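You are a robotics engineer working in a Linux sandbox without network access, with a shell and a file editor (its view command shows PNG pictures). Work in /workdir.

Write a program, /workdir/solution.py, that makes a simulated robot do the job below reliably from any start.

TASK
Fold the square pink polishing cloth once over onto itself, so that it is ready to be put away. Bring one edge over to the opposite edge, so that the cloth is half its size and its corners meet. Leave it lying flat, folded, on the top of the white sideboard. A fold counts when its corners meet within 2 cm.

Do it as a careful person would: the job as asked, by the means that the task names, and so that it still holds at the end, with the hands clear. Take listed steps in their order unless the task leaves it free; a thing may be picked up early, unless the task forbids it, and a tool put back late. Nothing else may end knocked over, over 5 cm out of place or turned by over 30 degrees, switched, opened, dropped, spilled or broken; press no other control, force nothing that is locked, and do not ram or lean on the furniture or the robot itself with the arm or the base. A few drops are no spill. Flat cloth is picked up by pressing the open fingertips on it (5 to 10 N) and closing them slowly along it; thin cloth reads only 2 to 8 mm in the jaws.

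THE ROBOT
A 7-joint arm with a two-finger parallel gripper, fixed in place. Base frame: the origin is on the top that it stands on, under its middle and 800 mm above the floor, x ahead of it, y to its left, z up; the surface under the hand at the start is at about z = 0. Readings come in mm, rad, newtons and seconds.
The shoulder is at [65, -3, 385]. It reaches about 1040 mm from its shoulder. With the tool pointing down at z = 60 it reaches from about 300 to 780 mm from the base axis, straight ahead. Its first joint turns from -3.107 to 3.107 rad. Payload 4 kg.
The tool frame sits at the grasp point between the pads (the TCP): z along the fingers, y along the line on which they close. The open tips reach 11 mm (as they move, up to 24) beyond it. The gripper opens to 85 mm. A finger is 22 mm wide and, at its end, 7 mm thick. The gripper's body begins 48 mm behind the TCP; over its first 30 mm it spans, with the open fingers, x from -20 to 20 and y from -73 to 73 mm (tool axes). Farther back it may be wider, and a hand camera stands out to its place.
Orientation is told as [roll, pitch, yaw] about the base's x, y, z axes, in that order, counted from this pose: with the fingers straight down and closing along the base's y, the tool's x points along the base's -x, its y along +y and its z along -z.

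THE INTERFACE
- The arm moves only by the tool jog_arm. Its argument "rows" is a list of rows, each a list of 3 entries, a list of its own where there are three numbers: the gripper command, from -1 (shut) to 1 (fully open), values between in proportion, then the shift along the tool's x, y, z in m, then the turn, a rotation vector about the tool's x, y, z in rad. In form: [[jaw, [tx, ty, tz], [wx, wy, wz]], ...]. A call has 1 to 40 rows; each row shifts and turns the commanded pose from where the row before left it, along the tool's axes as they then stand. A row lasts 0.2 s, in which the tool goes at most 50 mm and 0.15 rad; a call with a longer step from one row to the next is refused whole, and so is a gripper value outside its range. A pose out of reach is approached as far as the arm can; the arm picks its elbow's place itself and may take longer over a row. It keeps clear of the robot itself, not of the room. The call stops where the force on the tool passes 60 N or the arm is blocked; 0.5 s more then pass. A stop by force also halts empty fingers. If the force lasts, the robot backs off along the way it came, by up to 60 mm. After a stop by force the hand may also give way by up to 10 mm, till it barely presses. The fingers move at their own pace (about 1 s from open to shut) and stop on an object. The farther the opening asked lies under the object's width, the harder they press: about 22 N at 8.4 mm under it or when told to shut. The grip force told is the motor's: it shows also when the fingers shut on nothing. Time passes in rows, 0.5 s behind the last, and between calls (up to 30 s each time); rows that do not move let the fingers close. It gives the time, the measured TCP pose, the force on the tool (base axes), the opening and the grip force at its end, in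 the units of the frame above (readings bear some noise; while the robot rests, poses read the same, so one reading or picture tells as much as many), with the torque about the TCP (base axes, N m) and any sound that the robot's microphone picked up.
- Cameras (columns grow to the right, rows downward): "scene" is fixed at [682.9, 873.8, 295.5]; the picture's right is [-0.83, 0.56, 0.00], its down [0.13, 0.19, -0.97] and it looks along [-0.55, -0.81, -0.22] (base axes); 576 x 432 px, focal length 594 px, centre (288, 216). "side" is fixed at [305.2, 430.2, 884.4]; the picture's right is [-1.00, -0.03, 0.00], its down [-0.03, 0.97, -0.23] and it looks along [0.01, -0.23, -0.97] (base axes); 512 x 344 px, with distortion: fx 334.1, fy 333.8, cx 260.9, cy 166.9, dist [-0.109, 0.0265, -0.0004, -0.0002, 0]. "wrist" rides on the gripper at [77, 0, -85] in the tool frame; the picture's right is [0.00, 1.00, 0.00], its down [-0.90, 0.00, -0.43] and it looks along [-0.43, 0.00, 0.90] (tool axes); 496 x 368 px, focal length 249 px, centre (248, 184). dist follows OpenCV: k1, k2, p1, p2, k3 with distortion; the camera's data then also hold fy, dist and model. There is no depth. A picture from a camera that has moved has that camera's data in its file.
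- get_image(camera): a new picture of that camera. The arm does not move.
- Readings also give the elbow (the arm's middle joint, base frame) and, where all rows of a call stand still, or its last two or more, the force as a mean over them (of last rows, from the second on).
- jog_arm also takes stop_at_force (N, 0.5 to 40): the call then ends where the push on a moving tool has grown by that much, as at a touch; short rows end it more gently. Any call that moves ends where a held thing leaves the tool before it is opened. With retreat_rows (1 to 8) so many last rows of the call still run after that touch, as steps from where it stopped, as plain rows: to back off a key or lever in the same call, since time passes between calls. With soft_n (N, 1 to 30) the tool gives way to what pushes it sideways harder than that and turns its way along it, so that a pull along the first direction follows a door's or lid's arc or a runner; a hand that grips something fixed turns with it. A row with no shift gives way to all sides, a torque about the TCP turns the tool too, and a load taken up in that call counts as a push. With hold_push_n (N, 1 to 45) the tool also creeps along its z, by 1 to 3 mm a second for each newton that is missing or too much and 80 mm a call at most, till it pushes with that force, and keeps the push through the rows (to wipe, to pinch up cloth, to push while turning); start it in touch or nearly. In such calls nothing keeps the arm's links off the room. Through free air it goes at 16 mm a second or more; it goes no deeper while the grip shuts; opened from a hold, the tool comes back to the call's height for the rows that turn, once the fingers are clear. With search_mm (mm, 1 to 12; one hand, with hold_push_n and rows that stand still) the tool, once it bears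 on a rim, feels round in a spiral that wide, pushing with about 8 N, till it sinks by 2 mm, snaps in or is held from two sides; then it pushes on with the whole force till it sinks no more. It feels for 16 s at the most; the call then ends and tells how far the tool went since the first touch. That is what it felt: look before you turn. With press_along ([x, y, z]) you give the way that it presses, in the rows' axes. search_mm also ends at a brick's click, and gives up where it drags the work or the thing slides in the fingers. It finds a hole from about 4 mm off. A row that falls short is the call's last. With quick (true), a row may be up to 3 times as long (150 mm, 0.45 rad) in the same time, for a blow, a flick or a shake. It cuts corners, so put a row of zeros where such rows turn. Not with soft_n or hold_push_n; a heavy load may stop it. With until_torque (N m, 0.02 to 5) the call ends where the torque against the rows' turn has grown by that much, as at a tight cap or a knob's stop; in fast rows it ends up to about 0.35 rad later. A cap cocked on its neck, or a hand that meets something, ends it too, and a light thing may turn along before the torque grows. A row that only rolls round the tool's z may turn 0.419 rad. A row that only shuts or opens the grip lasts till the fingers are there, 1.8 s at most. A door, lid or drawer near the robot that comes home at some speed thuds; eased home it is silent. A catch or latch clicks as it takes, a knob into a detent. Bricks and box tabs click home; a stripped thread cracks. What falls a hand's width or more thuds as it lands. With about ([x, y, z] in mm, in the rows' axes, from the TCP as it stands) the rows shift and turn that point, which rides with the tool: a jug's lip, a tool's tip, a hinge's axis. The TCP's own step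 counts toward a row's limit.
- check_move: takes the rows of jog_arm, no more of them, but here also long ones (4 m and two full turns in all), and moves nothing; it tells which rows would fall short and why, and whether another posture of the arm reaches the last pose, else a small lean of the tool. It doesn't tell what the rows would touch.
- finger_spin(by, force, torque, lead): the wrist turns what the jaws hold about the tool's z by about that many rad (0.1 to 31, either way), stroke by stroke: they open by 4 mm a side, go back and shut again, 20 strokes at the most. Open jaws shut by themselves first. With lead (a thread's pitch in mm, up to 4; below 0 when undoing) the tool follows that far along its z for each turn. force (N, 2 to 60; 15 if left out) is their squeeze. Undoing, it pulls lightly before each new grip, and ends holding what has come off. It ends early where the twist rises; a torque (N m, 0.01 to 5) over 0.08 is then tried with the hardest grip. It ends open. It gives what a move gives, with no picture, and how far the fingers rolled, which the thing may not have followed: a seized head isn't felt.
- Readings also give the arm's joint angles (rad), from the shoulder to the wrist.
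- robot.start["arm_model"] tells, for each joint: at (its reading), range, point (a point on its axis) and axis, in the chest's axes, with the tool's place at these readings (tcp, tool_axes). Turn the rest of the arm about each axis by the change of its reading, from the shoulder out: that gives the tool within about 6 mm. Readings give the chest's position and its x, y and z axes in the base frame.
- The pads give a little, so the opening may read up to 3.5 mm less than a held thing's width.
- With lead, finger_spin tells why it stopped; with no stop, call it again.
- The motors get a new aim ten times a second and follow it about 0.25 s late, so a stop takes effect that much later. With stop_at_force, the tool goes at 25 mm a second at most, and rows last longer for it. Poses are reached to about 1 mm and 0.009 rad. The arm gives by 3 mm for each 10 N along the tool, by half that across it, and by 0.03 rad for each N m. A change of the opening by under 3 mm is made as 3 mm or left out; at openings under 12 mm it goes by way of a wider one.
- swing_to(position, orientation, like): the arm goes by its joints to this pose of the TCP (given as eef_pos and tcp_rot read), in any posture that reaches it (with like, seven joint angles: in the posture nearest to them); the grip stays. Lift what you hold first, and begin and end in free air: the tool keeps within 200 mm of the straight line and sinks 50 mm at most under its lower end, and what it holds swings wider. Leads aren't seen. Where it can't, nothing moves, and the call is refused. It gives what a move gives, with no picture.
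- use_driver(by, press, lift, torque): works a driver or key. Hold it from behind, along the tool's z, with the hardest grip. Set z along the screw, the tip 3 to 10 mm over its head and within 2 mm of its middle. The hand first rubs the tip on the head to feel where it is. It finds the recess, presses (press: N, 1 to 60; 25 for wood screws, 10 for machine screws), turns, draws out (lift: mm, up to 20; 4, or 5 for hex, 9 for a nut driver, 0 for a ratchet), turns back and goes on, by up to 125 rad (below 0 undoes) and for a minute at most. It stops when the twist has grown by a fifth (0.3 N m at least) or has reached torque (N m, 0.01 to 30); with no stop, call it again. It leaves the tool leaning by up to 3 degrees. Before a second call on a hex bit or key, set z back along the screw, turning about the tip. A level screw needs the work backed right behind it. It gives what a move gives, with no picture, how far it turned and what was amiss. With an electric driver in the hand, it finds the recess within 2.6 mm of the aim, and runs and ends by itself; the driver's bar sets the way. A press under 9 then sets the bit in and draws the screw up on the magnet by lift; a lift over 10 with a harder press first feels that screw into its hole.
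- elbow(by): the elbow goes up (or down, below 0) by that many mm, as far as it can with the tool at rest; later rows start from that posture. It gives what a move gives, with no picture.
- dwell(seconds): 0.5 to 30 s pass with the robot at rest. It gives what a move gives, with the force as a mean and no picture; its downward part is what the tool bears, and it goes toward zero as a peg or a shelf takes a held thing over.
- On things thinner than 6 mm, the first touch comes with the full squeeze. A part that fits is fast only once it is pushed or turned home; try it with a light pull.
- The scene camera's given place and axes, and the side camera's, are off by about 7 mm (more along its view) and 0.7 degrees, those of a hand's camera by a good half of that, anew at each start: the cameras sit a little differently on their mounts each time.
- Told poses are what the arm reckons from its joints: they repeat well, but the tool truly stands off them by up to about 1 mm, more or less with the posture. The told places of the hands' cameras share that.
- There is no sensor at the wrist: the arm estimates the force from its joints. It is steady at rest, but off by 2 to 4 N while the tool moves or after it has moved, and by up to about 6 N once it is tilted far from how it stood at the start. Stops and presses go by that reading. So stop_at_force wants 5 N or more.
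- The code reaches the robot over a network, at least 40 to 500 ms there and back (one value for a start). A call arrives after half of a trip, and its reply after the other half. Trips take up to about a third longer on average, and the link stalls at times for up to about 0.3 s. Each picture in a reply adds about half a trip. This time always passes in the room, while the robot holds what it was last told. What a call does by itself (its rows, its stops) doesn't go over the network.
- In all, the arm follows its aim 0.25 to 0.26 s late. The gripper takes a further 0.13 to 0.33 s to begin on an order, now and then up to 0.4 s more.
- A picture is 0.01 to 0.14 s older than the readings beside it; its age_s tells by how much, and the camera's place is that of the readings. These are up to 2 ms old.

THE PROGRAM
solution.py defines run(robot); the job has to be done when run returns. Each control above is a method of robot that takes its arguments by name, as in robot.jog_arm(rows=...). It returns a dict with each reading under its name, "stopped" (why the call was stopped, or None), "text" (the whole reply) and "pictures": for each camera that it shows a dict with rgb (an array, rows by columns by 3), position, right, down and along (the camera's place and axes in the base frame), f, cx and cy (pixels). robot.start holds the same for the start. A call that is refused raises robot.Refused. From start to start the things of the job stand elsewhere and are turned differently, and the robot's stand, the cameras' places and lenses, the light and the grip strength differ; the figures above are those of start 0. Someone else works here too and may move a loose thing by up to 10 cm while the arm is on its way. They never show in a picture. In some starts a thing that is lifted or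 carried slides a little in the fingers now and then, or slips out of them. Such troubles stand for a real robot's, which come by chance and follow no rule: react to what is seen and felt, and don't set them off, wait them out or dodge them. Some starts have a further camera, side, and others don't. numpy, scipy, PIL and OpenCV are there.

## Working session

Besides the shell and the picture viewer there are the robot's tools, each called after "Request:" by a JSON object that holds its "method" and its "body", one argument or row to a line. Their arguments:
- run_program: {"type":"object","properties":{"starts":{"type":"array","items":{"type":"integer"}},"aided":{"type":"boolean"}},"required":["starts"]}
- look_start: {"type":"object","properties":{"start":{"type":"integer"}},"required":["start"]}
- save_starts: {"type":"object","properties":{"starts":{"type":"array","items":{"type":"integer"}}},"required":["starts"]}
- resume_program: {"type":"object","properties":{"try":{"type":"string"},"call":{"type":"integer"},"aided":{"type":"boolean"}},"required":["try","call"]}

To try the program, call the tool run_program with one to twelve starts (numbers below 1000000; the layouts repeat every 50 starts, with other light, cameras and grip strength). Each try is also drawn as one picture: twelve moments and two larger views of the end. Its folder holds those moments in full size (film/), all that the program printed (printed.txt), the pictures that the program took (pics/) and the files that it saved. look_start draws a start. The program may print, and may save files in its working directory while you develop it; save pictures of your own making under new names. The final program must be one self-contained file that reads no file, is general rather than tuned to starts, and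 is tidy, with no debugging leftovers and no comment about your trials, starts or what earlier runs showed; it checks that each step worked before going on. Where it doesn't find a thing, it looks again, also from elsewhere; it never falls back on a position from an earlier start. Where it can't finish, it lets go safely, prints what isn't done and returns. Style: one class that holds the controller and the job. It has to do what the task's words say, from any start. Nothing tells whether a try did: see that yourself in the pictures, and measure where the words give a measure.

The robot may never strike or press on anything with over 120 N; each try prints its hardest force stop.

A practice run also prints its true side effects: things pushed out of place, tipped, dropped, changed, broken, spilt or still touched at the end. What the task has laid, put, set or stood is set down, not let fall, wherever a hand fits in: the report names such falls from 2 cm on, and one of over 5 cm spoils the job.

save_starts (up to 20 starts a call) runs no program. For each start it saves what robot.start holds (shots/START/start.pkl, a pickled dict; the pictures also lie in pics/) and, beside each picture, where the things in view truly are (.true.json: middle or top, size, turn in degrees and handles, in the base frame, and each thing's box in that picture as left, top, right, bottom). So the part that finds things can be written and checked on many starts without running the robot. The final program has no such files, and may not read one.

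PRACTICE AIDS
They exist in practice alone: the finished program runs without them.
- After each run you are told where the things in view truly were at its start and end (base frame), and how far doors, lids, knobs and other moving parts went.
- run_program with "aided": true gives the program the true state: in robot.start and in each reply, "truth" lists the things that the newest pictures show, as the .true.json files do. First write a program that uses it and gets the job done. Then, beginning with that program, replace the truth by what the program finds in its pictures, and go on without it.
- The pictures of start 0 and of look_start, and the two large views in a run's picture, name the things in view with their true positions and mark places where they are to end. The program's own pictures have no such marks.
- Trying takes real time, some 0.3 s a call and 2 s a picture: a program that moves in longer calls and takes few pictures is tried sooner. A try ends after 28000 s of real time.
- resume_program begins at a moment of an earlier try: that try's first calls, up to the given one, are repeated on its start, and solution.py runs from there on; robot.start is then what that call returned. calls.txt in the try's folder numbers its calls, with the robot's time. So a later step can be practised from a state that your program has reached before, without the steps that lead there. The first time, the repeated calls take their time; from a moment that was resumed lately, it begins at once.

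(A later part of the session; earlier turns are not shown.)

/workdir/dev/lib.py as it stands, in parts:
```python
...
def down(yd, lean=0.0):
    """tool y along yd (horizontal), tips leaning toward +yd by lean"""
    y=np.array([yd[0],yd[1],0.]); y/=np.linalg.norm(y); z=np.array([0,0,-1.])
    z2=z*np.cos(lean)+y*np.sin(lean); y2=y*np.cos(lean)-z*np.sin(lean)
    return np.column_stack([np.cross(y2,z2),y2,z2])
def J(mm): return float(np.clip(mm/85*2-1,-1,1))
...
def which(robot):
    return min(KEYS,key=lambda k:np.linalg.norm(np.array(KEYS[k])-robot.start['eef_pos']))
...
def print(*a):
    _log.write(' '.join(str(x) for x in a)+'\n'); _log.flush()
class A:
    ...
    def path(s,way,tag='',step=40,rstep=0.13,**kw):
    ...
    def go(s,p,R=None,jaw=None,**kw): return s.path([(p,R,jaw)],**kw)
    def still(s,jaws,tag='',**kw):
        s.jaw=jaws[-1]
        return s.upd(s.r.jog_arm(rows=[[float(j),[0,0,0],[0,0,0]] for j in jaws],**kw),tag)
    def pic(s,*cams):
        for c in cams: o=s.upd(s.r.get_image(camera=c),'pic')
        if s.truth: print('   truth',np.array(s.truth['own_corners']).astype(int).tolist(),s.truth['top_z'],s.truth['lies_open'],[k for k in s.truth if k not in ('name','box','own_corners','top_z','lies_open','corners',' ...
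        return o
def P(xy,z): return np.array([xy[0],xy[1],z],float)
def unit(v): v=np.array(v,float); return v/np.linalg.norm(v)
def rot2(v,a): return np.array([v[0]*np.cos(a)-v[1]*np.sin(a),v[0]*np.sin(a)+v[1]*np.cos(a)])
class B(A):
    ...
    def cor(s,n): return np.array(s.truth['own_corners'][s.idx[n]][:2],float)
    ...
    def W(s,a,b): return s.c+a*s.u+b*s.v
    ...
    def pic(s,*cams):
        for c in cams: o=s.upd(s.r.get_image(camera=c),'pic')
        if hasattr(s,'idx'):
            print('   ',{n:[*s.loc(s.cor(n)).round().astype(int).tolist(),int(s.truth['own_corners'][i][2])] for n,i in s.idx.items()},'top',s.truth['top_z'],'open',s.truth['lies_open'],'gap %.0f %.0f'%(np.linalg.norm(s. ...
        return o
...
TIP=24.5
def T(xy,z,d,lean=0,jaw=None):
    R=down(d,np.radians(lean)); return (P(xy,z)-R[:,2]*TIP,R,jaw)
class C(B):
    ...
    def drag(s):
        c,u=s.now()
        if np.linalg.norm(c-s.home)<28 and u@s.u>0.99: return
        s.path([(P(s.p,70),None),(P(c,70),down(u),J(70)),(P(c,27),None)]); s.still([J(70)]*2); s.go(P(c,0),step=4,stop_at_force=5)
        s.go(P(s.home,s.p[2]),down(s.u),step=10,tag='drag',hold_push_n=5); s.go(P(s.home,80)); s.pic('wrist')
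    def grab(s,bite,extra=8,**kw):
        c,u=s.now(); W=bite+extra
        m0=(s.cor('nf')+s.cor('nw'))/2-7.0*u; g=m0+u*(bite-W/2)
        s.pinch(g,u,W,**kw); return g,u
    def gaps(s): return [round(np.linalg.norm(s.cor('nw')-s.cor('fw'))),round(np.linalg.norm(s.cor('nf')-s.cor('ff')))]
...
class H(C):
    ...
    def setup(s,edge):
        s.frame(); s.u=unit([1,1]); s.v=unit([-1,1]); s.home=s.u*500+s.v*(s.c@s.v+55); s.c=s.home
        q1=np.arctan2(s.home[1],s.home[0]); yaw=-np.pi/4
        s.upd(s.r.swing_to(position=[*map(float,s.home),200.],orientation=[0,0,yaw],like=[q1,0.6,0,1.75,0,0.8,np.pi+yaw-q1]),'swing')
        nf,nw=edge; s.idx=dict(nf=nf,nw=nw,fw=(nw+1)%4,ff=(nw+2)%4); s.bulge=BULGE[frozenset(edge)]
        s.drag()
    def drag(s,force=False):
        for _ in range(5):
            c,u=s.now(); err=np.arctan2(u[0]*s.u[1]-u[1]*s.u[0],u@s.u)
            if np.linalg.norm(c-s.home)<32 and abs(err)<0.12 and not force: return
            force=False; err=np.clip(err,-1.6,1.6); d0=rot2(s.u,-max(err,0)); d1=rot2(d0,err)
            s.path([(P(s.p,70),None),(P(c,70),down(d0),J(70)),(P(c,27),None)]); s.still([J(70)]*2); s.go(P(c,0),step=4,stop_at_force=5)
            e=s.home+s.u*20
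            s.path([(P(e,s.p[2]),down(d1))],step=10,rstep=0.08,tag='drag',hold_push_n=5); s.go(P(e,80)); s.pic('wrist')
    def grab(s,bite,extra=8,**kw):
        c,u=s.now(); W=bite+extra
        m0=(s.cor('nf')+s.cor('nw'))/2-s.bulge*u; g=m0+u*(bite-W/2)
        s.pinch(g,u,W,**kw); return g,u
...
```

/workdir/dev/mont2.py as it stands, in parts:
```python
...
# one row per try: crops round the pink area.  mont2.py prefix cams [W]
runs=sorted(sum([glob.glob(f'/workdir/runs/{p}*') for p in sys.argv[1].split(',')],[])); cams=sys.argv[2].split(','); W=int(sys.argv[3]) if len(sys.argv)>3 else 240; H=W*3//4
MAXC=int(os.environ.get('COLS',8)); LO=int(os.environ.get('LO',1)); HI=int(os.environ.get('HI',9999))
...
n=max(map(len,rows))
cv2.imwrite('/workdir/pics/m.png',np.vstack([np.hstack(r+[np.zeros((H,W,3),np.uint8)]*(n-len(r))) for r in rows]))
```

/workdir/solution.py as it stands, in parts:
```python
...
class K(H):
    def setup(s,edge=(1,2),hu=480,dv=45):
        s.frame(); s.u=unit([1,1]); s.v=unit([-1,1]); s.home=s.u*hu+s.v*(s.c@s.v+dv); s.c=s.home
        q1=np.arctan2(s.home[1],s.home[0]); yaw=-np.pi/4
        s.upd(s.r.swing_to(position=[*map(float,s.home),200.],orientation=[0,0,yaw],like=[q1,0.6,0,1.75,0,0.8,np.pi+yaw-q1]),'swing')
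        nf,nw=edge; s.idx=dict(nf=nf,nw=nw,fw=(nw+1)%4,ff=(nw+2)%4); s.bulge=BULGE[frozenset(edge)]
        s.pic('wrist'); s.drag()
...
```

```bash
cd /workdir; sed -n '/^class K/,/^VAR/p' dev/e10.py | grep -v '^VAR' >> dev/lib.py; cat > dev/e11.py <<'EOF'
def run(robot):
    a=B(robot); a.u=unit([1,1]); a.v=unit([-1,1]); a.idx=dict(nw=2,nf=1,fw=3,ff=0); u=a.u
    a.c=(a.p[:2]-a.u*50-a.v*60); a.pic('wrist'); look=P(a.p,200)
    def sweep(p0,p1,h,W=0):
        a.path([(P(a.W(*p0),70),down(u),J(W)),(P(a.W(*p0),TIP+h+10),None)]); a.go(P(a.W(*p0),TIP+h),step=5); a.go(P(a.W(*p1),TIP+h),step=10,tag='sweep')
        a.path([(P(a.p,70),None),(look,None)]); a.pic('wrist','scene')
    sweep((30,30),(115,120),8)
    sweep((30,30),(115,120),6)
    sweep((40,60),(125,100),5.5)
    sweep((60,0),(130,0),5.5)
EOF
cat dev/lib.py dev/e11.py > solution.py
```

```text
(no output)
```

Request:
{"method": "resume_program", "body": {
  "try": "runs/012_start7",
  "call": 19,
  "aided": true
}}

```text
start 7: the program ran to its end; ended at 69 s after 25 calls; force stops 0; side effects: none; picture: runs/013_start7/film.png
truly, at the start (base frame, mm): polishing cloth middle [439.0, 309.0, 1.0], its own corners [[432.0, 484.0, 1.0], [268.0, 309.0, 1.0], [443.0, 142.0, 1.0], [606.0, 317.0, 1.0]], 100% lying open; sideboard top top [406.0, 301.0, 0.0], turned -135.0 degrees; top sideboard drawer middle [359.0, 348.0, -170.0], slid to 0.0 (shut 0.0, open 308.0)
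truly, at the end (base frame, mm): polishing cloth middle [408.0, 343.0, 3.0], its own corners [[360.0, 473.0, 1.0], [357.0, 383.0, 2.0], [531.0, 304.0, 3.0], [530.0, 301.0, 1.0]], 51% lying open; sideboard top top [406.0, 301.0, 0.0], turned -135.0 degrees; second right findings cabinet drawer middle [700.0, 438.0, 175.0], slid to 0.0 (shut 0.0, open 125.0); top right findings cabinet drawer middle [700.0, 438.0, 248.0], slid to 0.0 (shut 0.0, open 125.0); third right findings cabinet drawer middle [700.0, 438.0, 102.0], slid to 0.0 (shut 0.0, open 125.0); top sideboard drawer middle [359.0, 348.0, -170.0], slid to 0.0 (shut 0.0, open 308.0); bottom right findings cabinet drawer middle [700.0, 438.0, 29.0], slid to 0.0 (shut 0.0, open 125.0); second third findings cabinet drawer middle [768.0, 507.0, 175.0], slid to 0.0 (shut 0.0, open 125.0); top third findings cabinet drawer middle [768.0, 507.0, 248.0], slid to 0.0 (shut 0.0, open 125.0); third third findings cabinet drawer middle [768.0, 507.0, 102.0], slid to 0.0 (shut 0.0, open 125.0)
truly, parts that move: top sideboard drawer slides from 0 (shut) to 308 (open) mm: 0 at the start, 0 to 0 on the way, 0 at the end; second right findings cabinet drawer slides from 0 (shut) to 125 (open) mm: 0 at the start, 0 to 0 on the way, 0 at the end; top right findings cabinet drawer slides from 0 (shut) to 125 (open) mm: 0 at the start, 0 to 0 on the way, 0 at the end; third right findings cabinet drawer slides from 0 (shut) to 125 (open) mm: 0 at the start, 0 to 0 on the way, 0 at the end; bottom right findings cabinet drawer slides from 0 (shut) to 125 (open) mm: 0 at the start, 0 to 0 on the way, 0 at the end; second third findings cabinet drawer slides from 0 (shut) to 125 (open) mm: 0 at the start, 0 to 0 on the way, 0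 at the end; top third findings cabinet drawer slides from 0 (shut) to 125 (open) mm: 0 at the start, 0 to 0 on the way, 0 at the end; bottom third findings cabinet drawer slides from 0 (shut) to 125 (open) mm: 0 at the start, 0 to 0 on the way, 0 at the end
```

Request:
{"method": "resume_program", "body": {
  "try": "runs/012_start9",
  "call": 19,
  "aided": true
}}

```text
start 9: the program ran to its end; ended at 66 s after 25 calls; force stops 0; side effects: none; picture: runs/014_start9/film.png
truly, at the start (base frame, mm): polishing cloth middle [474.0, 344.0, 1.0], its own corners [[467.0, 519.0, 1.0], [304.0, 345.0, 1.0], [479.0, 178.0, 1.0], [642.0, 352.0, 1.0]], 100% lying open; sideboard top top [441.0, 337.0, 0.0], turned -135.0 degrees
truly, at the end (base frame, mm): polishing cloth middle [384.0, 443.0, 2.0], its own corners [[414.0, 578.0, 1.0], [398.0, 577.0, 2.0], [471.0, 351.0, 4.0], [470.0, 343.0, 1.0]], 52% lying open; sideboard top top [441.0, 337.0, 0.0], turned -135.0 degrees; top sideboard drawer middle [394.0, 383.0, -170.0], slid to 0.0 (shut 0.0, open 308.0); second right findings cabinet drawer middle [735.0, 474.0, 175.0], slid to 0.0 (shut 0.0, open 125.0); top right findings cabinet drawer middle [735.0, 474.0, 248.0], slid to 0.0 (shut 0.0, open 125.0); third right findings cabinet drawer middle [735.0, 474.0, 102.0], slid to 0.0 (shut 0.0, open 125.0); bottom right findings cabinet drawer middle [735.0, 474.0, 29.0], slid to 0.0 (shut 0.0, open 125.0)
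truly, parts that move: top sideboard drawer slides from 0 (shut) to 308 (open) mm: 0 at the start, 0 to 0 on the way, 0 at the end; second right findings cabinet drawer slides from 0 (shut) to 125 (open) mm: 0 at the start, 0 to 0 on the way, 0 at the end; top right findings cabinet drawer slides from 0 (shut) to 125 (open) mm: 0 at the start, 0 to 0 on the way, 0 at the end; third right findings cabinet drawer slides from 0 (shut) to 125 (open) mm: 0 at the start, 0 to 0 on the way, 0 at the end; bottom right findings cabinet drawer slides from 0 (shut) to 125 (open) mm: 0 at the start, 0 to 0 on the way, 0 at the end; bottom third findings cabinet drawer slides from 0 (shut) to 125 (open) mm: 0 at the start, 0 to 0 on the way, 0 at the end; third third findings cabinet drawer slides from 0 (shut) to 125 (open) mm: 0 at the start, 0 to 0 on the way, 0 at the end; second third findings cabinet drawer slides from 0 (shut) to 125 (open) mm: 0 at the start, 0 to 0 on the way, 0 at the end
```

```bash
cd /workdir; ls runs | tail -3; grep -h gap runs/013*/log.txt runs/014*/log.txt; cat > dev/mw.py <<'EOF'
import sys,glob,cv2,numpy as np,os
# mw.py prefixes cam x0,y0,x1,y1 scale cols
runs=sum([sorted(glob.glob(f'/workdir/runs/{p}*')) for p in sys.argv[1].split(',')],[]); cam=sys.argv[2]
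box=[int(x) for x in sys.argv[3].split(',')] if len(sys.argv)>3 and sys.argv[3]!='-' else None; sc=float(sys.argv[4]) if len(sys.argv)>4 else 1; cols=int(sys.argv[5]) if len(sys.argv)>5 else 6
LO=int(os.environ.get('LO',1)); HI=int(os.environ.get('HI',9999)); ims=[]
for r in runs:
    fs=[f for f in sorted(glob.glob(r+f'/pics/*{cam}.png')) if LO<=int(os.path.basename(f).split('_')[0])<=HI]
    if os.environ.get('IDX'): fs=[fs[int(i)] for i in os.environ['IDX'].split(',') if -len(fs)<=int(i)<len(fs)]
    for f in fs:
        im=cv2.imread(f)
        if box: im=im[box[1]:box[3],box[0]:box[2]]
        im=cv2.resize(im,None,fx=sc,fy=sc,interpolation=cv2.INTER_AREA if sc<1 else cv2.INTER_CUBIC)
        cv2.putText(im,os.path.basename(r).replace('_start',':')+'/'+os.path.basename(f)[:3],(3,12),0,0.42,(255,0,0),1); ims.append(im)
while len(ims)%cols and len(ims)>cols: ims.append(ims[0]*0)
cv2.imwrite('/workdir/pics/m.png',np.vstack([np.hstack(ims[i:i+cols]) for i in range(0,len(ims),cols)]))
EOF
python3 dev/mw.py 013,014 wrist 160,50,340,290 1.5 5
```

```text
012_start9
013_start7
014_start9
    {'nw': [111, -118, 4], 'nf': [31, 69, 3], 'fw': [108, -119, 1], 'ff': [110, 123, 1]} top 17.0 open 0.51 gap 3 95
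    {'nw': [111, -118, 4], 'nf': [38, 64, 2], 'fw': [108, -119, 1], 'ff': [110, 123, 1]} top 16.0 open 0.51 gap 3 92
    {'nw': [111, -118, 4], 'nf': [40, 63, 2], 'fw': [108, -119, 1], 'ff': [110, 123, 1]} top 16.0 open 0.51 gap 3 91
    {'nw': [111, -118, 4], 'nf': [44, 61, 2], 'fw': [108, -119, 1], 'ff': [110, 123, 1]} top 17.0 open 0.51 gap 3 90
    {'nw': [111, -118, 3], 'nf': [44, 61, 2], 'fw': [108, -119, 1], 'ff': [110, 123, 1]} top 16.0 open 0.51 gap 3 90
    {'nw': [109, -116, 4], 'nf': [91, 120, 2], 'fw': [107, -121, 1], 'ff': [112, 120, 1]} top 24.0 open 0.51 gap 5 21
    {'nw': [105, -45, 4], 'nf': [207, 170, 2], 'fw': [98, -51, 1], 'ff': [219, 159, 1]} top 14.0 open 0.52 gap 9 16
    {'nw': [105, -43, 4], 'nf': [210, 170, 2], 'fw': [98, -48, 1], 'ff': [222, 159, 1]} top 14.0 open 0.52 gap 8 16
    {'nw': [101, -42, 4], 'nf': [209, 169, 2], 'fw': [95, -47, 1], 'ff': [221, 159, 1]} top 14.0 open 0.52 gap 8 16
    {'nw': [101, -42, 4], 'nf': [209, 169, 2], 'fw': [95, -47, 1], 'ff': [221, 159, 1]} top 14.0 open 0.52 gap 8 16
```

View /workdir/pics/m.png

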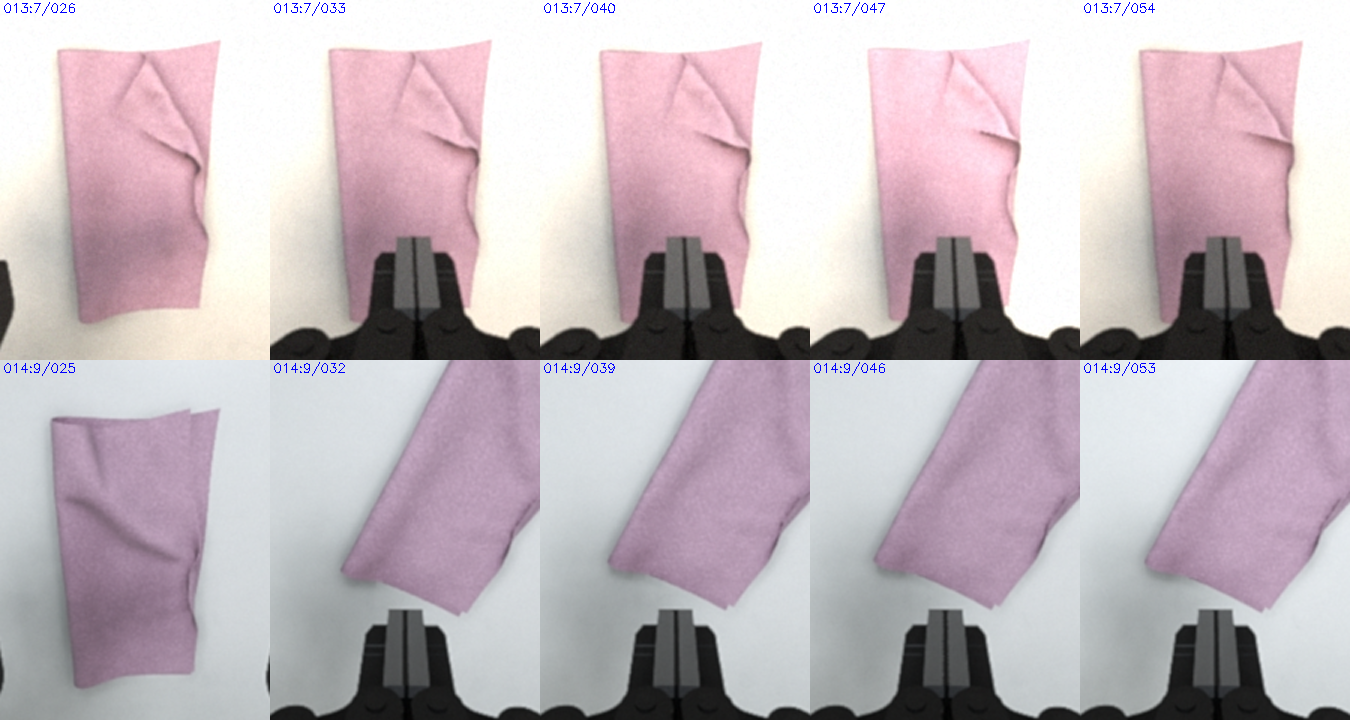

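```bash
cd /workdir; FLAT=1 COLS=6 python3 dev/mont2.py 012_start7,012_start11,012_start9,012_start2,012_start4,012_start3 scene 300
```

```text
(no output)
```

View /workdir/pics/m.png

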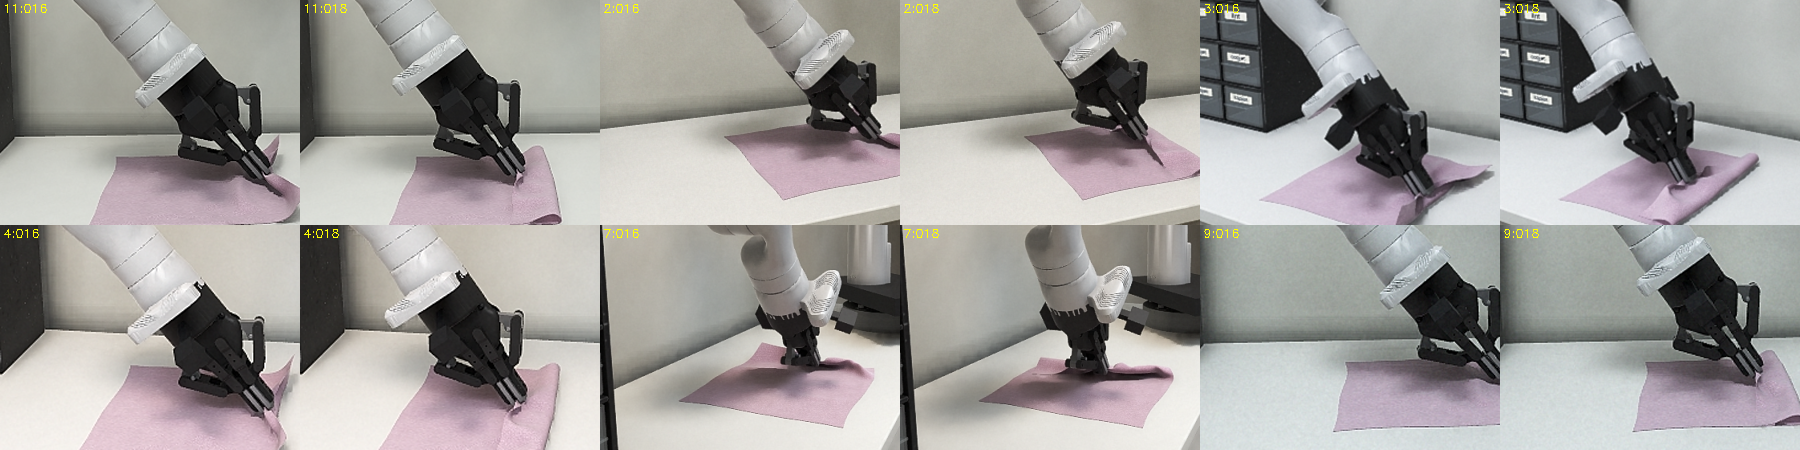

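```bash
cd /workdir; cat >> dev/lib.py <<'EOF'
def study(robot,draw,N,edge=(1,2)):
    a=K(robot); k=which(robot); a.setup(edge=edge,hu=490); rng=np.random.default_rng(k+SEED); dirty=0
    def rel(n,g,u):
        d=a.cor(n)-g; return [round(float(d@u)),round(float(d@rot2(u,np.pi/2))),int(a.truth['own_corners'][a.idx[n]][2])]
    for t in range(N):
        q=draw(rng); q.update(k=k,t=t,edge=edge,pre=[a.truth['top_z'],a.truth['lies_open']])
        g,u=a.grab(q['bite'],q['extra'],off=q['off'],yaw=q['yaw'],n=q['n'],f=q['f']); q['w']=a.last['width']; q['gf']=a.last['grasp_force']; q['z0']=a.p[2]
        go=lambda pts,**kw:a.path([T(g+u*x,h,u,l) for x,h,l in pts],**kw)
        L=q['lean']; st=dict(step=q['step'],rstep=q.get('rstep',0.13))
        go([(q['s1'],q['h1'],-L/2),(q['s2'],q['h2'],-L),(38,q['h2'],-L)],**st); a.pic('wrist'); q['A']=[rel('nw',g,u),rel('nf',g,u)]
        go([(60,q['h2'],-L)],**st); a.pic('wrist'); q['B']=[rel('nw',g,u),rel('nf',g,u),rel('fw',g,u),rel('ff',g,u)]
        go([(35,20,-25),(5,16,0),(-15,10,8),(-25,5,8)],step=10); a.still([J(25)]*2); a.go(P(g,80),down(u)); a.pic('wrist'); q['rev']=[a.truth['top_z'],a.truth['lies_open']]
        a.drag(force=True); q['post']=[a.truth['top_z'],a.truth['lies_open']]
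        print('RES',json.dumps(q))
        dirty=dirty+1 if (a.truth['top_z']>9 or a.truth['lies_open']<0.98) else 0
        if dirty>=4: break
EOF
cat > dev/e12.py <<'EOF'
SEED=100
def draw(r):
    U=lambda a,b:round(float(r.uniform(a,b)),1)
    return dict(bite=U(18,25),extra=U(4,12),off=U(-10,15),yaw=U(-3,3),n=int(r.choice([4,8,14])),f=float(r.choice([5,7,9])),s1=U(0,12),h1=U(8,18),s2=U(16,35),h2=U(10,21),lean=U(33,48),step=int(r.choice([5,8,14])))
def run(robot): study(robot,draw,30)
EOF
cat dev/lib.py dev/e12.py > solution.py
```

```text
(no output)
```

Request:
{"method": "run_program", "body": {
  "starts": [0,3,6,10,12,15],
  "aided": true
}}

```text
start 0: the program ran to its end; ended at 159 s after 92 calls; force stops 0; side effects: none; picture: runs/015_start0/film.png
truly, at the start (base frame, mm): polishing cloth middle [403.0, 273.0, 1.0], its own corners [[396.0, 448.0, 1.0], [233.0, 274.0, 1.0], [408.0, 107.0, 1.0], [571.0, 282.0, 1.0]], 100% lying open; sideboard top top [370.0, 266.0, 0.0], turned -135.0 degrees; top sideboard drawer middle [324.0, 313.0, -170.0], slid to 0.0 (shut 0.0, open 308.0)
truly, at the end (base frame, mm): polishing cloth middle [378.0, 312.0, 1.0], its own corners [[377.0, 487.0, 1.0], [210.0, 315.0, 1.0], [374.0, 147.0, 1.0], [545.0, 313.0, 1.0]], 100% lying open; sideboard top top [370.0, 266.0, 0.0], turned -135.0 degrees; top sideboard drawer middle [324.0, 313.0, -170.0], slid to 0.0 (shut 0.0, open 308.0); third right findings cabinet drawer middle [664.0, 403.0, 102.0], slid to 0.0 (shut 0.0, open 125.0); bottom right findings cabinet drawer middle [664.0, 403.0, 29.0], slid to 0.0 (shut 0.0, open 125.0); second right findings cabinet drawer middle [664.0, 403.0, 175.0], slid to 0.0 (shut 0.0, open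 125.0); top right findings cabinet drawer middle [664.0, 403.0, 248.0], slid to 0.0 (shut 0.0, open 125.0); third third findings cabinet drawer middle [733.0, 472.0, 102.0], slid to 0.0 (shut 0.0, open 125.0); bottom third findings cabinet drawer middle [733.0, 472.0, 29.0], slid to 0.0 (shut 0.0, open 125.0); second third findings cabinet drawer middle [733.0, 472.0, 175.0], slid to 0.0 (shut 0.0, open 125.0); top third findings cabinet drawer middle [733.0, 472.0, 248.0], slid to 0.0 (shut 0.0, open 125.0)
truly, parts that move: top sideboard drawer slides from 0 (shut) to 308 (open) mm: 0 at the start, 0 to 0 on the way, 0 at the end; second right findings cabinet drawer slides from 0 (shut) to 125 (open) mm: 0 at the start, 0 to 0 on the way, 0 at the end; top right findings cabinet drawer slides from 0 (shut) to 125 (open) mm: 0 at the start, 0 to 0 on the way, 0 at the end; third right findings cabinet drawer slides from 0 (shut) to 125 (open) mm: 0 at the start, 0 to 0 on the way, 0 at the end; bottom right findings cabinet drawer slides from 0 (shut) to 125 (open) mm: 0 at the start, 0 to 0 on the way, 0 at the end; second third findings cabinet drawer slides from 0 (shut) to 125 (open) mm: 0 at the start, 0 to 0 on the way, 0 at the end; top third findings cabinet drawer slides from 0 (shut) to 125 (open) mm: 0 at the start, 0 to 0 on the way, 0 at the end; third third findings cabinet drawer slides from 0 (shut) to 125 (open) mm: 0 at the start, 0 to 0 on the way, 0 at the end

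start 3: the program ran to its end; ended at 380 s after 211 calls; force stops 0; side effects: none; picture: runs/015_start3/film.png
truly, at the start (base frame, mm): polishing cloth middle [403.0, 344.0, 1.0], its own corners [[396.0, 519.0, 1.0], [233.0, 345.0, 1.0], [408.0, 178.0, 1.0], [571.0, 352.0, 1.0]], 100% lying open; sideboard top top [371.0, 337.0, 0.0], turned -135.0 degrees
truly, at the end (base frame, mm): polishing cloth middle [341.0, 347.0, 1.0], its own corners [[340.0, 522.0, 1.0], [173.0, 351.0, 1.0], [338.0, 182.0, 1.0], [509.0, 349.0, 1.0]], 100% lying open; sideboard top top [371.0, 337.0, 0.0], turned -135.0 degrees; top sideboard drawer middle [324.0, 383.0, -170.0], slid to 0.0 (shut 0.0, open 308.0); third right findings cabinet drawer middle [664.0, 473.0, 102.0], slid to 0.0 (shut 0.0, open 125.0); bottom right findings cabinet drawer middle [664.0, 473.0, 29.0], slid to 0.0 (shut 0.0, open 125.0); second right findings cabinet drawer middle [664.0, 473.0, 175.0], slid to 0.0 (shut 0.0, open 125.0); top right findings cabinet drawer middle [664.0, 473.0, 248.0], slid to 0.0 (shut 0.0, open 125.0); third third findings cabinet drawer middle [733.0, 542.0, 102.0], slid to 0.0 (shut 0.0, open 125.0); bottom third findings cabinet drawer middle [733.0, 542.0, 29.0], slid to 0.0 (shut 0.0, open 125.0); second third findings cabinet drawer middle [733.0, 542.0, 175.0], slid to 0.0 (shut 0.0, open 125.0)
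truly, parts that move: second right findings cabinet drawer slides from 0 (shut) to 125 (open) mm: 0 at the start, 0 to 0 on the way, 0 at the end; top right findings cabinet drawer slides from 0 (shut) to 125 (open) mm: 0 at the start, 0 to 0 on the way, 0 at the end; third right findings cabinet drawer slides from 0 (shut) to 125 (open) mm: 0 at the start, 0 to 0 on the way, 0 at the end; top sideboard drawer slides from 0 (shut) to 308 (open) mm: 0 at the start, 0 to 0 on the way, 0 at the end; bottom right findings cabinet drawer slides from 0 (shut) to 125 (open) mm: 0 at the start, 0 to 0 on the way, 0 at the end; second third findings cabinet drawer slides from 0 (shut) to 125 (open) mm: 0 at the start, 0 to 0 on the way, 0 at the end; top third findings cabinet drawer slides from 0 (shut) to 125 (open) mm: 0 at the start, 0 to 0 on the way, 0 at the end; third third findings cabinet drawer slides from 0 (shut) to 125 (open) mm: 0 at the start, 0 to 0 on the way, 0 at the end

start 6: the program ran to its end; ended at 206 s after 126 calls; force stops 0; side effects: none; picture: runs/015_start6/film.png
truly, at the start (base frame, mm): polishing cloth middle [439.0, 309.0, 1.0], its own corners [[431.0, 484.0, 1.0], [268.0, 309.0, 1.0], [443.0, 143.0, 1.0], [606.0, 317.0, 1.0]], 100% lying open; sideboard top top [406.0, 301.0, 0.0], turned -135.0 degrees
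truly, at the end (base frame, mm): polishing cloth middle [376.0, 314.0, 1.0], its own corners [[375.0, 488.0, 1.0], [212.0, 314.0, 1.0], [371.0, 150.0, 1.0], [544.0, 315.0, 1.0]], 100% lying open; sideboard top top [406.0, 301.0, 0.0], turned -135.0 degrees; top sideboard drawer middle [359.0, 348.0, -170.0], slid to 0.0 (shut 0.0, open 308.0)
truly, parts that move: top sideboard drawer slides from 0 (shut) to 308 (open) mm: 0 at the start, 0 to 0 on the way, 0 at the end; bottom right findings cabinet drawer slides from 0 (shut) to 125 (open) mm: 0 at the start, 0 to 0 on the way, 0 at the end

start 10: the program ran to its end; ended at 344 s after 194 calls; force stops 0; side effects: none; picture: runs/015_start10/film.png
truly, at the start (base frame, mm): polishing cloth middle [439.0, 309.0, 1.0], its own corners [[432.0, 484.0, 1.0], [268.0, 309.0, 1.0], [443.0, 142.0, 1.0], [606.0, 317.0, 1.0]], 100% lying open; sideboard top top [406.0, 301.0, 0.0], turned -135.0 degrees
truly, at the end (base frame, mm): polishing cloth middle [369.0, 304.0, 2.0], its own corners [[369.0, 478.0, 1.0], [201.0, 308.0, 1.0], [367.0, 141.0, 1.0], [536.0, 303.0, 1.0]], 99% lying open; sideboard top top [406.0, 301.0, 0.0], turned -135.0 degrees; top sideboard drawer middle [359.0, 348.0, -170.0], slid to 0.0 (shut 0.0, open 308.0); third right findings cabinet drawer middle [700.0, 438.0, 102.0], slid to 0.0 (shut 0.0, open 125.0); bottom right findings cabinet drawer middle [700.0, 438.0, 29.0], slid to 0.0 (shut 0.0, open 125.0); second right findings cabinet drawer middle [700.0, 438.0, 175.0], slid to 0.0 (shut 0.0, open 125.0); top right findings cabinet drawer middle [700.0, 438.0, 248.0], slid to 0.0 (shut 0.0, open 125.0); third third findings cabinet drawer middle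 [768.0, 507.0, 102.0], slid to 0.0 (shut 0.0, open 125.0); bottom third findings cabinet drawer middle [768.0, 507.0, 29.0], slid to 0.0 (shut 0.0, open 125.0); second third findings cabinet drawer middle [768.0, 507.0, 175.0], slid to 0.0 (shut 0.0, open 125.0)
truly, parts that move: second right findings cabinet drawer slides from 0 (shut) to 125 (open) mm: 0 at the start, 0 to 0 on the way, 0 at the end; top right findings cabinet drawer slides from 0 (shut) to 125 (open) mm: 0 at the start, 0 to 0 on the way, 0 at the end; third right findings cabinet drawer slides from 0 (shut) to 125 (open) mm: 0 at the start, 0 to 0 on the way, 0 at the end; top sideboard drawer slides from 0 (shut) to 308 (open) mm: 0 at the start, 0 to 0 on the way, 0 at the end; bottom right findings cabinet drawer slides from 0 (shut) to 125 (open) mm: 0 at the start, 0 to 0 on the way, 0 at the end; second third findings cabinet drawer slides from 0 (shut) to 125 (open) mm: 0 at the start, 0 to 0 on the way, 0 at the end; top third findings cabinet drawer slides from 0 (shut) to 125 (open) mm: 0 at the start, 0 to 0 on the way, 0 at the end; third third findings cabinet drawer slides from 0 (shut) to 125 (open) mm: 0 at the start, 0 to 0 on the way, 0 at the end

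start 12: the program ran to its end; ended at 113 s after 75 calls; force stops 0; side effects: none; picture: runs/015_start12/film.png
truly, at the start (base frame, mm): polishing cloth middle [439.0, 309.0, 1.0], its own corners [[431.0, 484.0, 1.0], [268.0, 309.0, 1.0], [443.0, 143.0, 1.0], [606.0, 317.0, 1.0]], 100% lying open; sideboard top top [406.0, 301.0, 0.0], turned -135.0 degrees
truly, at the end (base frame, mm): polishing cloth middle [377.0, 312.0, 1.0], its own corners [[377.0, 487.0, 1.0], [208.0, 317.0, 1.0], [374.0, 146.0, 1.0], [545.0, 313.0, 1.0]], 100% lying open; sideboard top top [406.0, 301.0, 0.0], turned -135.0 degrees; top sideboard drawer middle [359.0, 348.0, -170.0], slid to 0.0 (shut 0.0, open 308.0); third right findings cabinet drawer middle [700.0, 438.0, 102.0], slid to 0.0 (shut 0.0, open 125.0); bottom right findings cabinet drawer middle [700.0, 438.0, 29.0], slid to 0.0 (shut 0.0, open 125.0); second right findings cabinet drawer middle [700.0, 438.0, 175.0], slid to 0.0 (shut 0.0, open 125.0); top right findings cabinet drawer middle [700.0, 438.0, 248.0], slid to 0.0 (shut 0.0, open 125.0); third third findings cabinet drawer middle [768.0, 507.0, 102.0], slid to 0.0 (shut 0.0, open 125.0); bottom third findings cabinet drawer middle [768.0, 507.0, 29.0], slid to 0.0 (shut 0.0, open 125.0); second third findings cabinet drawer middle [768.0, 507.0, 175.0], slid to 0.0 (shut 0.0, open 125.0)
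truly, parts that move: second right findings cabinet drawer slides from 0 (shut) to 125 (open) mm: 0 at the start, 0 to 0 on the way, 0 at the end; top right findings cabinet drawer slides from 0 (shut) to 125 (open) mm: 0 at the start, 0 to 0 on the way, 0 at the end; third right findings cabinet drawer slides from 0 (shut) to 125 (open) mm: 0 at the start, 0 to 0 on the way, 0 at the end; top sideboard drawer slides from 0 (shut) to 308 (open) mm: 0 at the start, 0 to 0 on the way, 0 at the end; bottom right findings cabinet drawer slides from 0 (shut) to 125 (open) mm: 0 at the start, 0 to 0 on the way, 0 at the end; second third findings cabinet drawer slides from 0 (shut) to 125 (open) mm: 0 at the start, 0 to 0 on the way, 0 at the end; top third findings cabinet drawer slides from 0 (shut) to 125 (open) mm: 0 at the start, 0 to 0 on the way, 0 at the end; third third findings cabinet drawer slides from 0 (shut) to 125 (open) mm: 0 at the start, 0 to 0 on the way, 0 at the end

start 15: the program ran to its end; ended at 530 s after 347 calls; force stops 0; side effects: none; picture: runs/015_start15/film.png
truly, at the start (base frame, mm): polishing cloth middle [403.0, 273.0, 1.0], its own corners [[396.0, 448.0, 1.0], [233.0, 274.0, 1.0], [408.0, 107.0, 1.0], [571.0, 282.0, 1.0]], 100% lying open; sideboard top top [370.0, 266.0, 0.0], turned -135.0 degrees; top right findings cabinet drawer middle [664.0, 403.0, 248.0], slid to 0.0 (shut 0.0, open 125.0); second right findings cabinet drawer middle [664.0, 403.0, 175.0], slid to 0.0 (shut 0.0, open 125.0); third right findings cabinet drawer middle [664.0, 403.0, 102.0], slid to 0.0 (shut 0.0, open 125.0); bottom right findings cabinet drawer middle [664.0, 403.0, 29.0], slid to 0.0 (shut 0.0, open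 125.0); top third findings cabinet drawer middle [733.0, 472.0, 248.0], slid to 0.0 (shut 0.0, open 125.0); second third findings cabinet drawer middle [733.0, 472.0, 175.0], slid to 0.0 (shut 0.0, open 125.0); third third findings cabinet drawer middle [733.0, 472.0, 102.0], slid to 0.0 (shut 0.0, open 125.0); bottom third findings cabinet drawer middle [733.0, 472.0, 29.0], slid to 0.0 (shut 0.0, open 125.0); top sideboard drawer middle [324.0, 313.0, -170.0], slid to 0.0 (shut 0.0, open 308.0)
truly, at the end (base frame, mm): polishing cloth middle [369.0, 292.0, 2.0], its own corners [[357.0, 464.0, 1.0], [202.0, 281.0, 1.0], [414.0, 208.0, 4.0], [534.0, 299.0, 1.0]], 92% lying open; sideboard top top [370.0, 266.0, 0.0], turned -135.0 degrees; top sideboard drawer middle [324.0, 313.0, -170.0], slid to 0.0 (shut 0.0, open 308.0); third right findings cabinet drawer middle [664.0, 403.0, 102.0], slid to 0.0 (shut 0.0, open 125.0); bottom right findings cabinet drawer middle [664.0, 403.0, 29.0], slid to 0.0 (shut 0.0, open 125.0); second right findings cabinet drawer middle [664.0, 403.0, 175.0], slid to 0.0 (shut 0.0, open 125.0); top right findings cabinet drawer middle [664.0, 403.0, 248.0], slid to 0.0 (shut 0.0, open 125.0); third third findings cabinet drawer middle [733.0, 472.0, 102.0], slid to 0.0 (shut 0.0, open 125.0); bottom third findings cabinet drawer middle [733.0, 472.0, 29.0], slid to 0.0 (shut 0.0, open 125.0); second third findings cabinet drawer middle [733.0, 472.0, 175.0], slid to 0.0 (shut 0.0, open 125.0); top third findings cabinet drawer middle [733.0, 472.0, 248.0], slid to 0.0 (shut 0.0, open 125.0)
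truly, parts that move: top right findings cabinet drawer slides from 0 (shut) to 125 (open) mm: 0 at the start, 0 to 0 on the way, 0 at the end; second right findings cabinet drawer slides from 0 (shut) to 125 (open) mm: 0 at the start, 0 to 0 on the way, 0 at the end; third right findings cabinet drawer slides from 0 (shut) to 125 (open) mm: 0 at the start, 0 to 0 on the way, 0 at the end; bottom right findings cabinet drawer slides from 0 (shut) to 125 (open) mm: 0 at the start, 0 to 0 on the way, 0 at the end; top third findings cabinet drawer slides from 0 (shut) to 125 (open) mm: 0 at the start, 0 to 0 on the way, 0 at the end; second third findings cabinet drawer slides from 0 (shut) to 125 (open) mm: 0 at the start, 0 to 0 on the way, 0 at the end; third third findings cabinet drawer slides from 0 (shut) to 125 (open) mm: 0 at the start, 0 to 0 on the way, 0 at the end; bottom third findings cabinet drawer slides from 0 (shut) to 125 (open) mm: 0 at the start, 0 to 0 on the way, 0 at the end
```

```bash
cd /workdir; cat > dev/st.py <<'EOF'
import sys,glob,json,numpy as np
def load(p): return [json.loads(l[4:]) for q in p.split(',') for f in sorted(glob.glob(f'/workdir/runs/{q}*/log.txt')) for l in open(f) if l.startswith('RES {')]
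if __name__=='__main__':
    for q in load(sys.argv[1]):
        print(q['k'],q['t'],'b',q['bite'],'o',q['off'],'w',q['w'],'pre',q['pre'],'A',q['A'],'B',q['B'][:2],'rev',q['rev'])
EOF
python3 dev/st.py 015 | wc -l; python3 dev/st.py 015 | head -45
```

```text
59
0 0 b 23.8 o -2.8 w 4.0 pre [2.0, 1.0] A [[14, -110, 40], [2, 111, 41]] B [[76, -112, 2], [79, 111, 2]] rev [10.0, 1.0]
0 1 b 20.0 o 4.5 w 2.0 pre [9.0, 1.0] A [[29, -121, 38], [-10, 93, 1]] B [[74, -121, 3], [-3, 75, 1]] rev [11.0, 1.0]
0 2 b 24.9 o -2.0 w 4.0 pre [10.0, 1.0] A [[-9, -102, 20], [-9, 101, 1]] B [[41, -112, 30], [-3, 89, 1]] rev [11.0, 1.0]
0 3 b 19.9 o -9.6 w 2.0 pre [10.0, 1.0] A [[13, -103, 40], [-8, 110, 1]] B [[80, -102, 2], [-4, 96, 1]] rev [11.0, 1.0]
0 4 b 21.5 o 6.4 w 2.0 pre [10.0, 1.0] A [[19, -121, 38], [-10, 92, 6]] B [[78, -120, 2], [-3, 72, 1]] rev [11.0, 1.0]
10 0 b 24.5 o 7.8 w 1.9 pre [2.0, 1.0] A [[-12, -108, 9], [3, 102, 32]] B [[-6, -93, 1], [16, 96, 30]] rev [10.0, 1.0]
10 1 b 19.9 o 5.9 w 1.5 pre [9.0, 1.0] A [[-1, -112, 29], [5, 103, 35]] B [[66, -121, 16], [65, 105, 16]] rev [9.0, 1.0]
10 2 b 23.9 o 10.5 w 2.2 pre [9.0, 1.0] A [[3, -123, 35], [-7, 92, 24]] B [[77, -124, 4], [3, 83, 37]] rev [10.0, 1.0]
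10 3 b 18.4 o -1.8 w 1.5 pre [9.0, 1.0] A [[18, -111, 41], [-9, 106, 12]] B [[79, -112, 3], [10, 101, 40]] rev [10.0, 1.0]
10 4 b 24.4 o -2.5 w 1.9 pre [10.0, 1.0] A [[13, -111, 39], [-10, 102, 1]] B [[76, -112, 4], [-1, 89, 1]] rev [10.0, 1.0]
10 5 b 23.5 o 6.7 w 1.9 pre [10.0, 1.0] A [[3, -118, 34], [-8, 92, 1]] B [[72, -122, 6], [1, 78, 1]] rev [10.0, 1.0]
10 6 b 21.2 o 4.1 w 1.5 pre [10.0, 1.0] A [[14, -117, 40], [-10, 96, 1]] B [[74, -119, 4], [-1, 82, 1]] rev [10.0, 1.0]
10 7 b 18.9 o -5.0 w 1.5 pre [9.0, 1.0] A [[21, -105, 41], [-14, 108, 1]] B [[68, -112, 7], [-4, 92, 1]] rev [10.0, 1.0]
10 8 b 19.6 o -0.4 w 1.5 pre [10.0, 1.0] A [[22, -114, 40], [-10, 103, 1]] B [[77, -114, 4], [-3, 91, 1]] rev [10.0, 1.0]
10 9 b 21.6 o 10.8 w 1.9 pre [10.0, 1.0] A [[53, -124, 20], [-12, 89, 1]] B [[72, -126, 4], [-4, 76, 1]] rev [11.0, 1.0]
10 10 b 19.5 o -5.4 w 1.5 pre [10.0, 1.0] A [[13, -108, 38], [-10, 107, 1]] B [[78, -108, 5], [-2, 94, 1]] rev [10.0, 1.0]
12 0 b 18.8 o 10.0 w 2.3 pre [3.0, 1.0] A [[11, -122, 39], [-8, 90, 1]] B [[74, -125, 4], [-1, 74, 1]] rev [10.0, 1.0]
12 1 b 23.8 o 9.9 w 2.0 pre [10.0, 1.0] A [[15, -124, 41], [-12, 86, 1]] B [[76, -125, 2], [-4, 69, 1]] rev [10.0, 1.0]
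12 2 b 20.3 o 9.0 w 2.0 pre [10.0, 1.0] A [[16, -122, 40], [-8, 91, 1]] B [[77, -122, 3], [-2, 75, 1]] rev [10.0, 1.0]
12 3 b 20.7 o 8.0 w 2.0 pre [10.0, 1.0] A [[11, -121, 38], [-7, 91, 1]] B [[73, -124, 4], [-1, 76, 1]] rev [10.0, 1.0]
15 0 b 22.9 o 3.6 w 1.6 pre [3.0, 1.0] A [[9, -113, 41], [25, 108, 43]] B [[80, -117, 3], [78, 109, 2]] rev [9.0, 1.0]
15 1 b 19.3 o -6.7 w 1.6 pre [9.0, 1.0] A [[-7, -97, 8], [-8, 109, 1]] B [[86, -103, 3], [-1, 94, 1]] rev [10.0, 1.0]
15 2 b 20.8 o -3.2 w 1.6 pre [10.0, 1.0] A [[-8, -104, 9], [-13, 98, 1]] B [[79, -111, 3], [-1, 83, 1]] rev [10.0, 1.0]
15 3 b 19.1 o -1.4 w 1.6 pre [10.0, 1.0] A [[-6, -103, 10], [-9, 102, 1]] B [[77, -112, 5], [-1, 87, 1]] rev [10.0, 1.0]
15 4 b 18.9 o 7.5 w 1.6 pre [10.0, 1.0] A [[-3, -114, 21], [-9, 90, 1]] B [[75, -122, 5], [0, 77, 1]] rev [10.0, 1.0]
15 5 b 24.8 o -7.5 w 2.1 pre [9.0, 1.0] A [[-8, -98, 18], [-9, 109, 1]] B [[83, -102, 2], [-2, 94, 1]] rev [10.0, 1.0]
15 6 b 18.2 o 0.0 w 1.6 pre [10.0, 1.0] A [[-5, -105, 7], [-6, 100, 1]] B [[80, -111, 3], [1, 86, 1]] rev [10.0, 1.0]
15 7 b 19.3 o 7.4 w 1.6 pre [10.0, 1.0] A [[-6, -114, 7], [-11, 91, 1]] B [[75, -123, 5], [-1, 75, 1]] rev [11.0, 1.0]
15 8 b 20.3 o -1.0 w 1.6 pre [9.0, 1.0] A [[-6, -105, 18], [-7, 102, 1]] B [[79, -112, 2], [-1, 88, 1]] rev [10.0, 1.0]
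15 9 b 22.3 o 13.5 w 1.6 pre [10.0, 1.0] A [[-6, -120, 13], [-9, 83, 1]] B [[73, -130, 4], [1, 67, 1]] rev [10.0, 1.0]
15 10 b 18.5 o -3.6 w 1.6 pre [10.0, 1.0] A [[8, -108, 37], [-10, 104, 1]] B [[80, -109, 2], [-1, 88, 1]] rev [9.0, 1.0]
15 11 b 20.8 o -4.2 w 1.6 pre [9.0, 1.0] A [[38, -110, 40], [-8, 102, 1]] B [[79, -109, 2], [-2, 89, 1]] rev [9.0, 1.0]
15 12 b 24.5 o -1.7 w 1.6 pre [9.0, 1.0] A [[-8, -104, 18], [-10, 99, 1]] B [[76, -113, 2], [-1, 84, 1]] rev [10.0, 1.0]
15 13 b 22.3 o 2.2 w 1.6 pre [10.0, 1.0] A [[-8, -108, 15], [-10, 96, 1]] B [[80, -115, 3], [-3, 83, 1]] rev [10.0, 1.0]
15 14 b 22.9 o -5.0 w 1.6 pre [10.0, 1.0] A [[-5, -100, 23], [-9, 106, 1]] B [[80, -105, 2], [-2, 92, 1]] rev [10.0, 1.0]
15 15 b 21.2 o 6.6 w 1.6 pre [9.0, 1.0] A [[-6, -115, 22], [-9, 85, 1]] B [[81, -119, 3], [2, 72, 1]] rev [10.0, 1.0]
15 16 b 22.1 o 14.5 w 1.6 pre [9.0, 1.0] A [[-2, -122, 27], [-9, 85, 1]] B [[72, -129, 4], [0, 71, 1]] rev [19.0, 0.93]
15 17 b 20.3 o -7.0 w 1.6 pre [19.0, 0.93] A [[53, -101, 4], [-47, 104, 1]] B [[53, -101, 4], [-47, 104, 1]] rev [16.0, 0.93]
15 18 b 23.4 o -4.8 w 1.6 pre [17.0, 0.93] A [[66, -108, 1], [-39, 69, 1]] B [[69, -109, 1], [-18, 62, 1]] rev [17.0, 0.93]
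15 19 b 22.6 o 2.6 w 2.1 pre [17.0, 0.93] A [[62, -117, 2], [-29, 73, 1]] B [[79, -120, 1], [-13, 55, 1]] rev [17.0, 0.92]
3 0 b 20.2 o -5.4 w 2.0 pre [2.0, 1.0] A [[9, -107, 40], [15, 117, 41]] B [[80, -108, 2], [79, 117, 2]] rev [9.0, 1.0]
3 1 b 23.2 o 14.0 w 2.0 pre [9.0, 1.0] A [[8, -127, 39], [-11, 80, 1]] B [[72, -130, 3], [-3, 63, 1]] rev [9.0, 1.0]
3 2 b 18.3 o -0.7 w 3.2 pre [9.0, 1.0] A [[-8, -102, 1], [-8, 103, 1]] B [[3, -96, 22], [4, 91, 1]] rev [10.0, 1.0]
3 3 b 19.8 o 5.8 w 1.5 pre [9.0, 1.0] A [[13, -119, 37], [-9, 92, 4]] B [[71, -123, 6], [-2, 75, 4]] rev [11.0, 1.0]
3 4 b 19.3 o -6.0 w 2.0 pre [10.0, 1.0] A [[-7, -98, 13], [-5, 109, 1]] B [[18, -98, 34], [2, 94, 1]] rev [9.0, 1.0]
```

```bash
cd /workdir; cat >> dev/lib.py <<'EOF'
def once(robot,draw,after=None):
    import zlib
    rng=np.random.default_rng(zlib.crc32(robot.start['pictures']['scene']['rgb'].tobytes())+SEED); q=draw(rng)
    a=K(robot); a.setup(edge=tuple(q.get('edge',(1,2))),hu=q.get('hu',480),hz=110)
    def rel(n,g,u):
        d=a.cor(n)-g; return [round(float(d@u)),round(float(d@rot2(u,np.pi/2))),int(a.truth['own_corners'][a.idx[n]][2])]
    g,u=a.grab(q['bite'],q.get('extra',8),off=q['off'],yaw=q['yaw'],n=q.get('n',8),f=q.get('f',6)); q['w']=a.last['width']; q['gf']=a.last['grasp_force']; a.pic('wrist')
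    go=lambda pts,**kw:a.path([T(g+u*x,h,u,l) for x,h,l in pts],step=q.get('step',8),**kw)
    pa=PP[q.get('path','a')]
    go(pa[0]); a.pic('wrist'); q['A']=[rel('nw',g,u),rel('nf',g,u)]
    go(pa[1]); a.pic('wrist'); q['B']=[rel('nw',g,u),rel('nf',g,u)]
    far=((a.cor('fw')+a.cor('ff'))/2-g)@u+q.get('end',0)
    go([(85,16,-35),(125,16,-20),(175,14,0)]); a.pic('wrist'); go([(far,6,0)])
    a.still([J(30)]*3); a.go(P(a.p,100),jaw=-1); a.pic('wrist')
    q['far']=round(far); q['d']=[(np.array(rel(n,g,u))-rel(m,g,u))[:2].tolist() for n,m in (('nw','fw'),('nf','ff'))]; q['top']=a.truth['top_z']
    if after: after(a,q,g,u,far)
    a.go(P(a.home,100)); print('RES',json.dumps(q))
PP=dict(a=([(8,12,-20),(30,14,-40)],[(55,14,-40)]))
EOF
sed -i 's/def setup(s,edge=(1,2),hu=480,dv=45):/def setup(s,edge=(1,2),hu=480,dv=45,hz=200.):/' dev/lib.py
python3 - <<'EOF'
s=open('/workdir/dev/lib.py').read()
i=s.index('class K'); s=s[:i]+s[i:].replace("*map(float,s.home),200.]","*map(float,s.home),float(hz)]",1); open('/workdir/dev/lib.py','w').write(s)
EOF
cat > dev/e13.py <<'EOF'
SEED=1
def draw(r):
    U=lambda a,b:round(float(r.uniform(a,b)),1)
    return dict(bite=U(19,25),off=U(-5,5),yaw=U(-2,2),end=-6)
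def after(a,q,g,u,far):
    def pat(x,y,f):
        p=g+u*x+rot2(u,np.pi/2)*y
        a.path([(P(a.p,max(a.p[2],55)),None),(P(p,55),down(u),-1),(P(p,42),None)]); a.go(P(p,0),step=4,stop_at_force=f); a.go(P(p,55),step=8)
    pat(far-3,0,6); a.go(P(g+u*far,100)); a.pic('wrist'); q['top2']=a.truth['top_z']; q['g2']=a.gaps()
    for y in (0,-50,-100,50,100): pat(far-104,y,6)
    a.go(P(g+u*(far-60),100)); a.pic('wrist'); q['top3']=a.truth['top_z']; q['g3']=a.gaps()
def run(robot): once(robot,draw,after)
EOF
cat dev/lib.py dev/e13.py > solution.py
cat > dev/st.py <<'EOF'
import sys,glob,json,numpy as np
def load(p): return [dict(json.loads(l[4:]),run=f.split('/')[-2]) for q in p.split(',') for f in sorted(glob.glob(f'/workdir/runs/{q}*/log.txt')) for l in open(f) if l.startswith('RES {')]
if __name__=='__main__':
    R=load(sys.argv[1]); keys=sys.argv[2].split(',') if len(sys.argv)>2 else ['bite']
    for q in sorted(R,key=lambda q:[q.get(k) for k in keys]):
        print(q.pop('run').split('start')[1],' '.join(f'{k}={v}'.replace(' ','') for k,v in q.items() if k not in ('end','far')))
EOF
```

```text
(no output)
```

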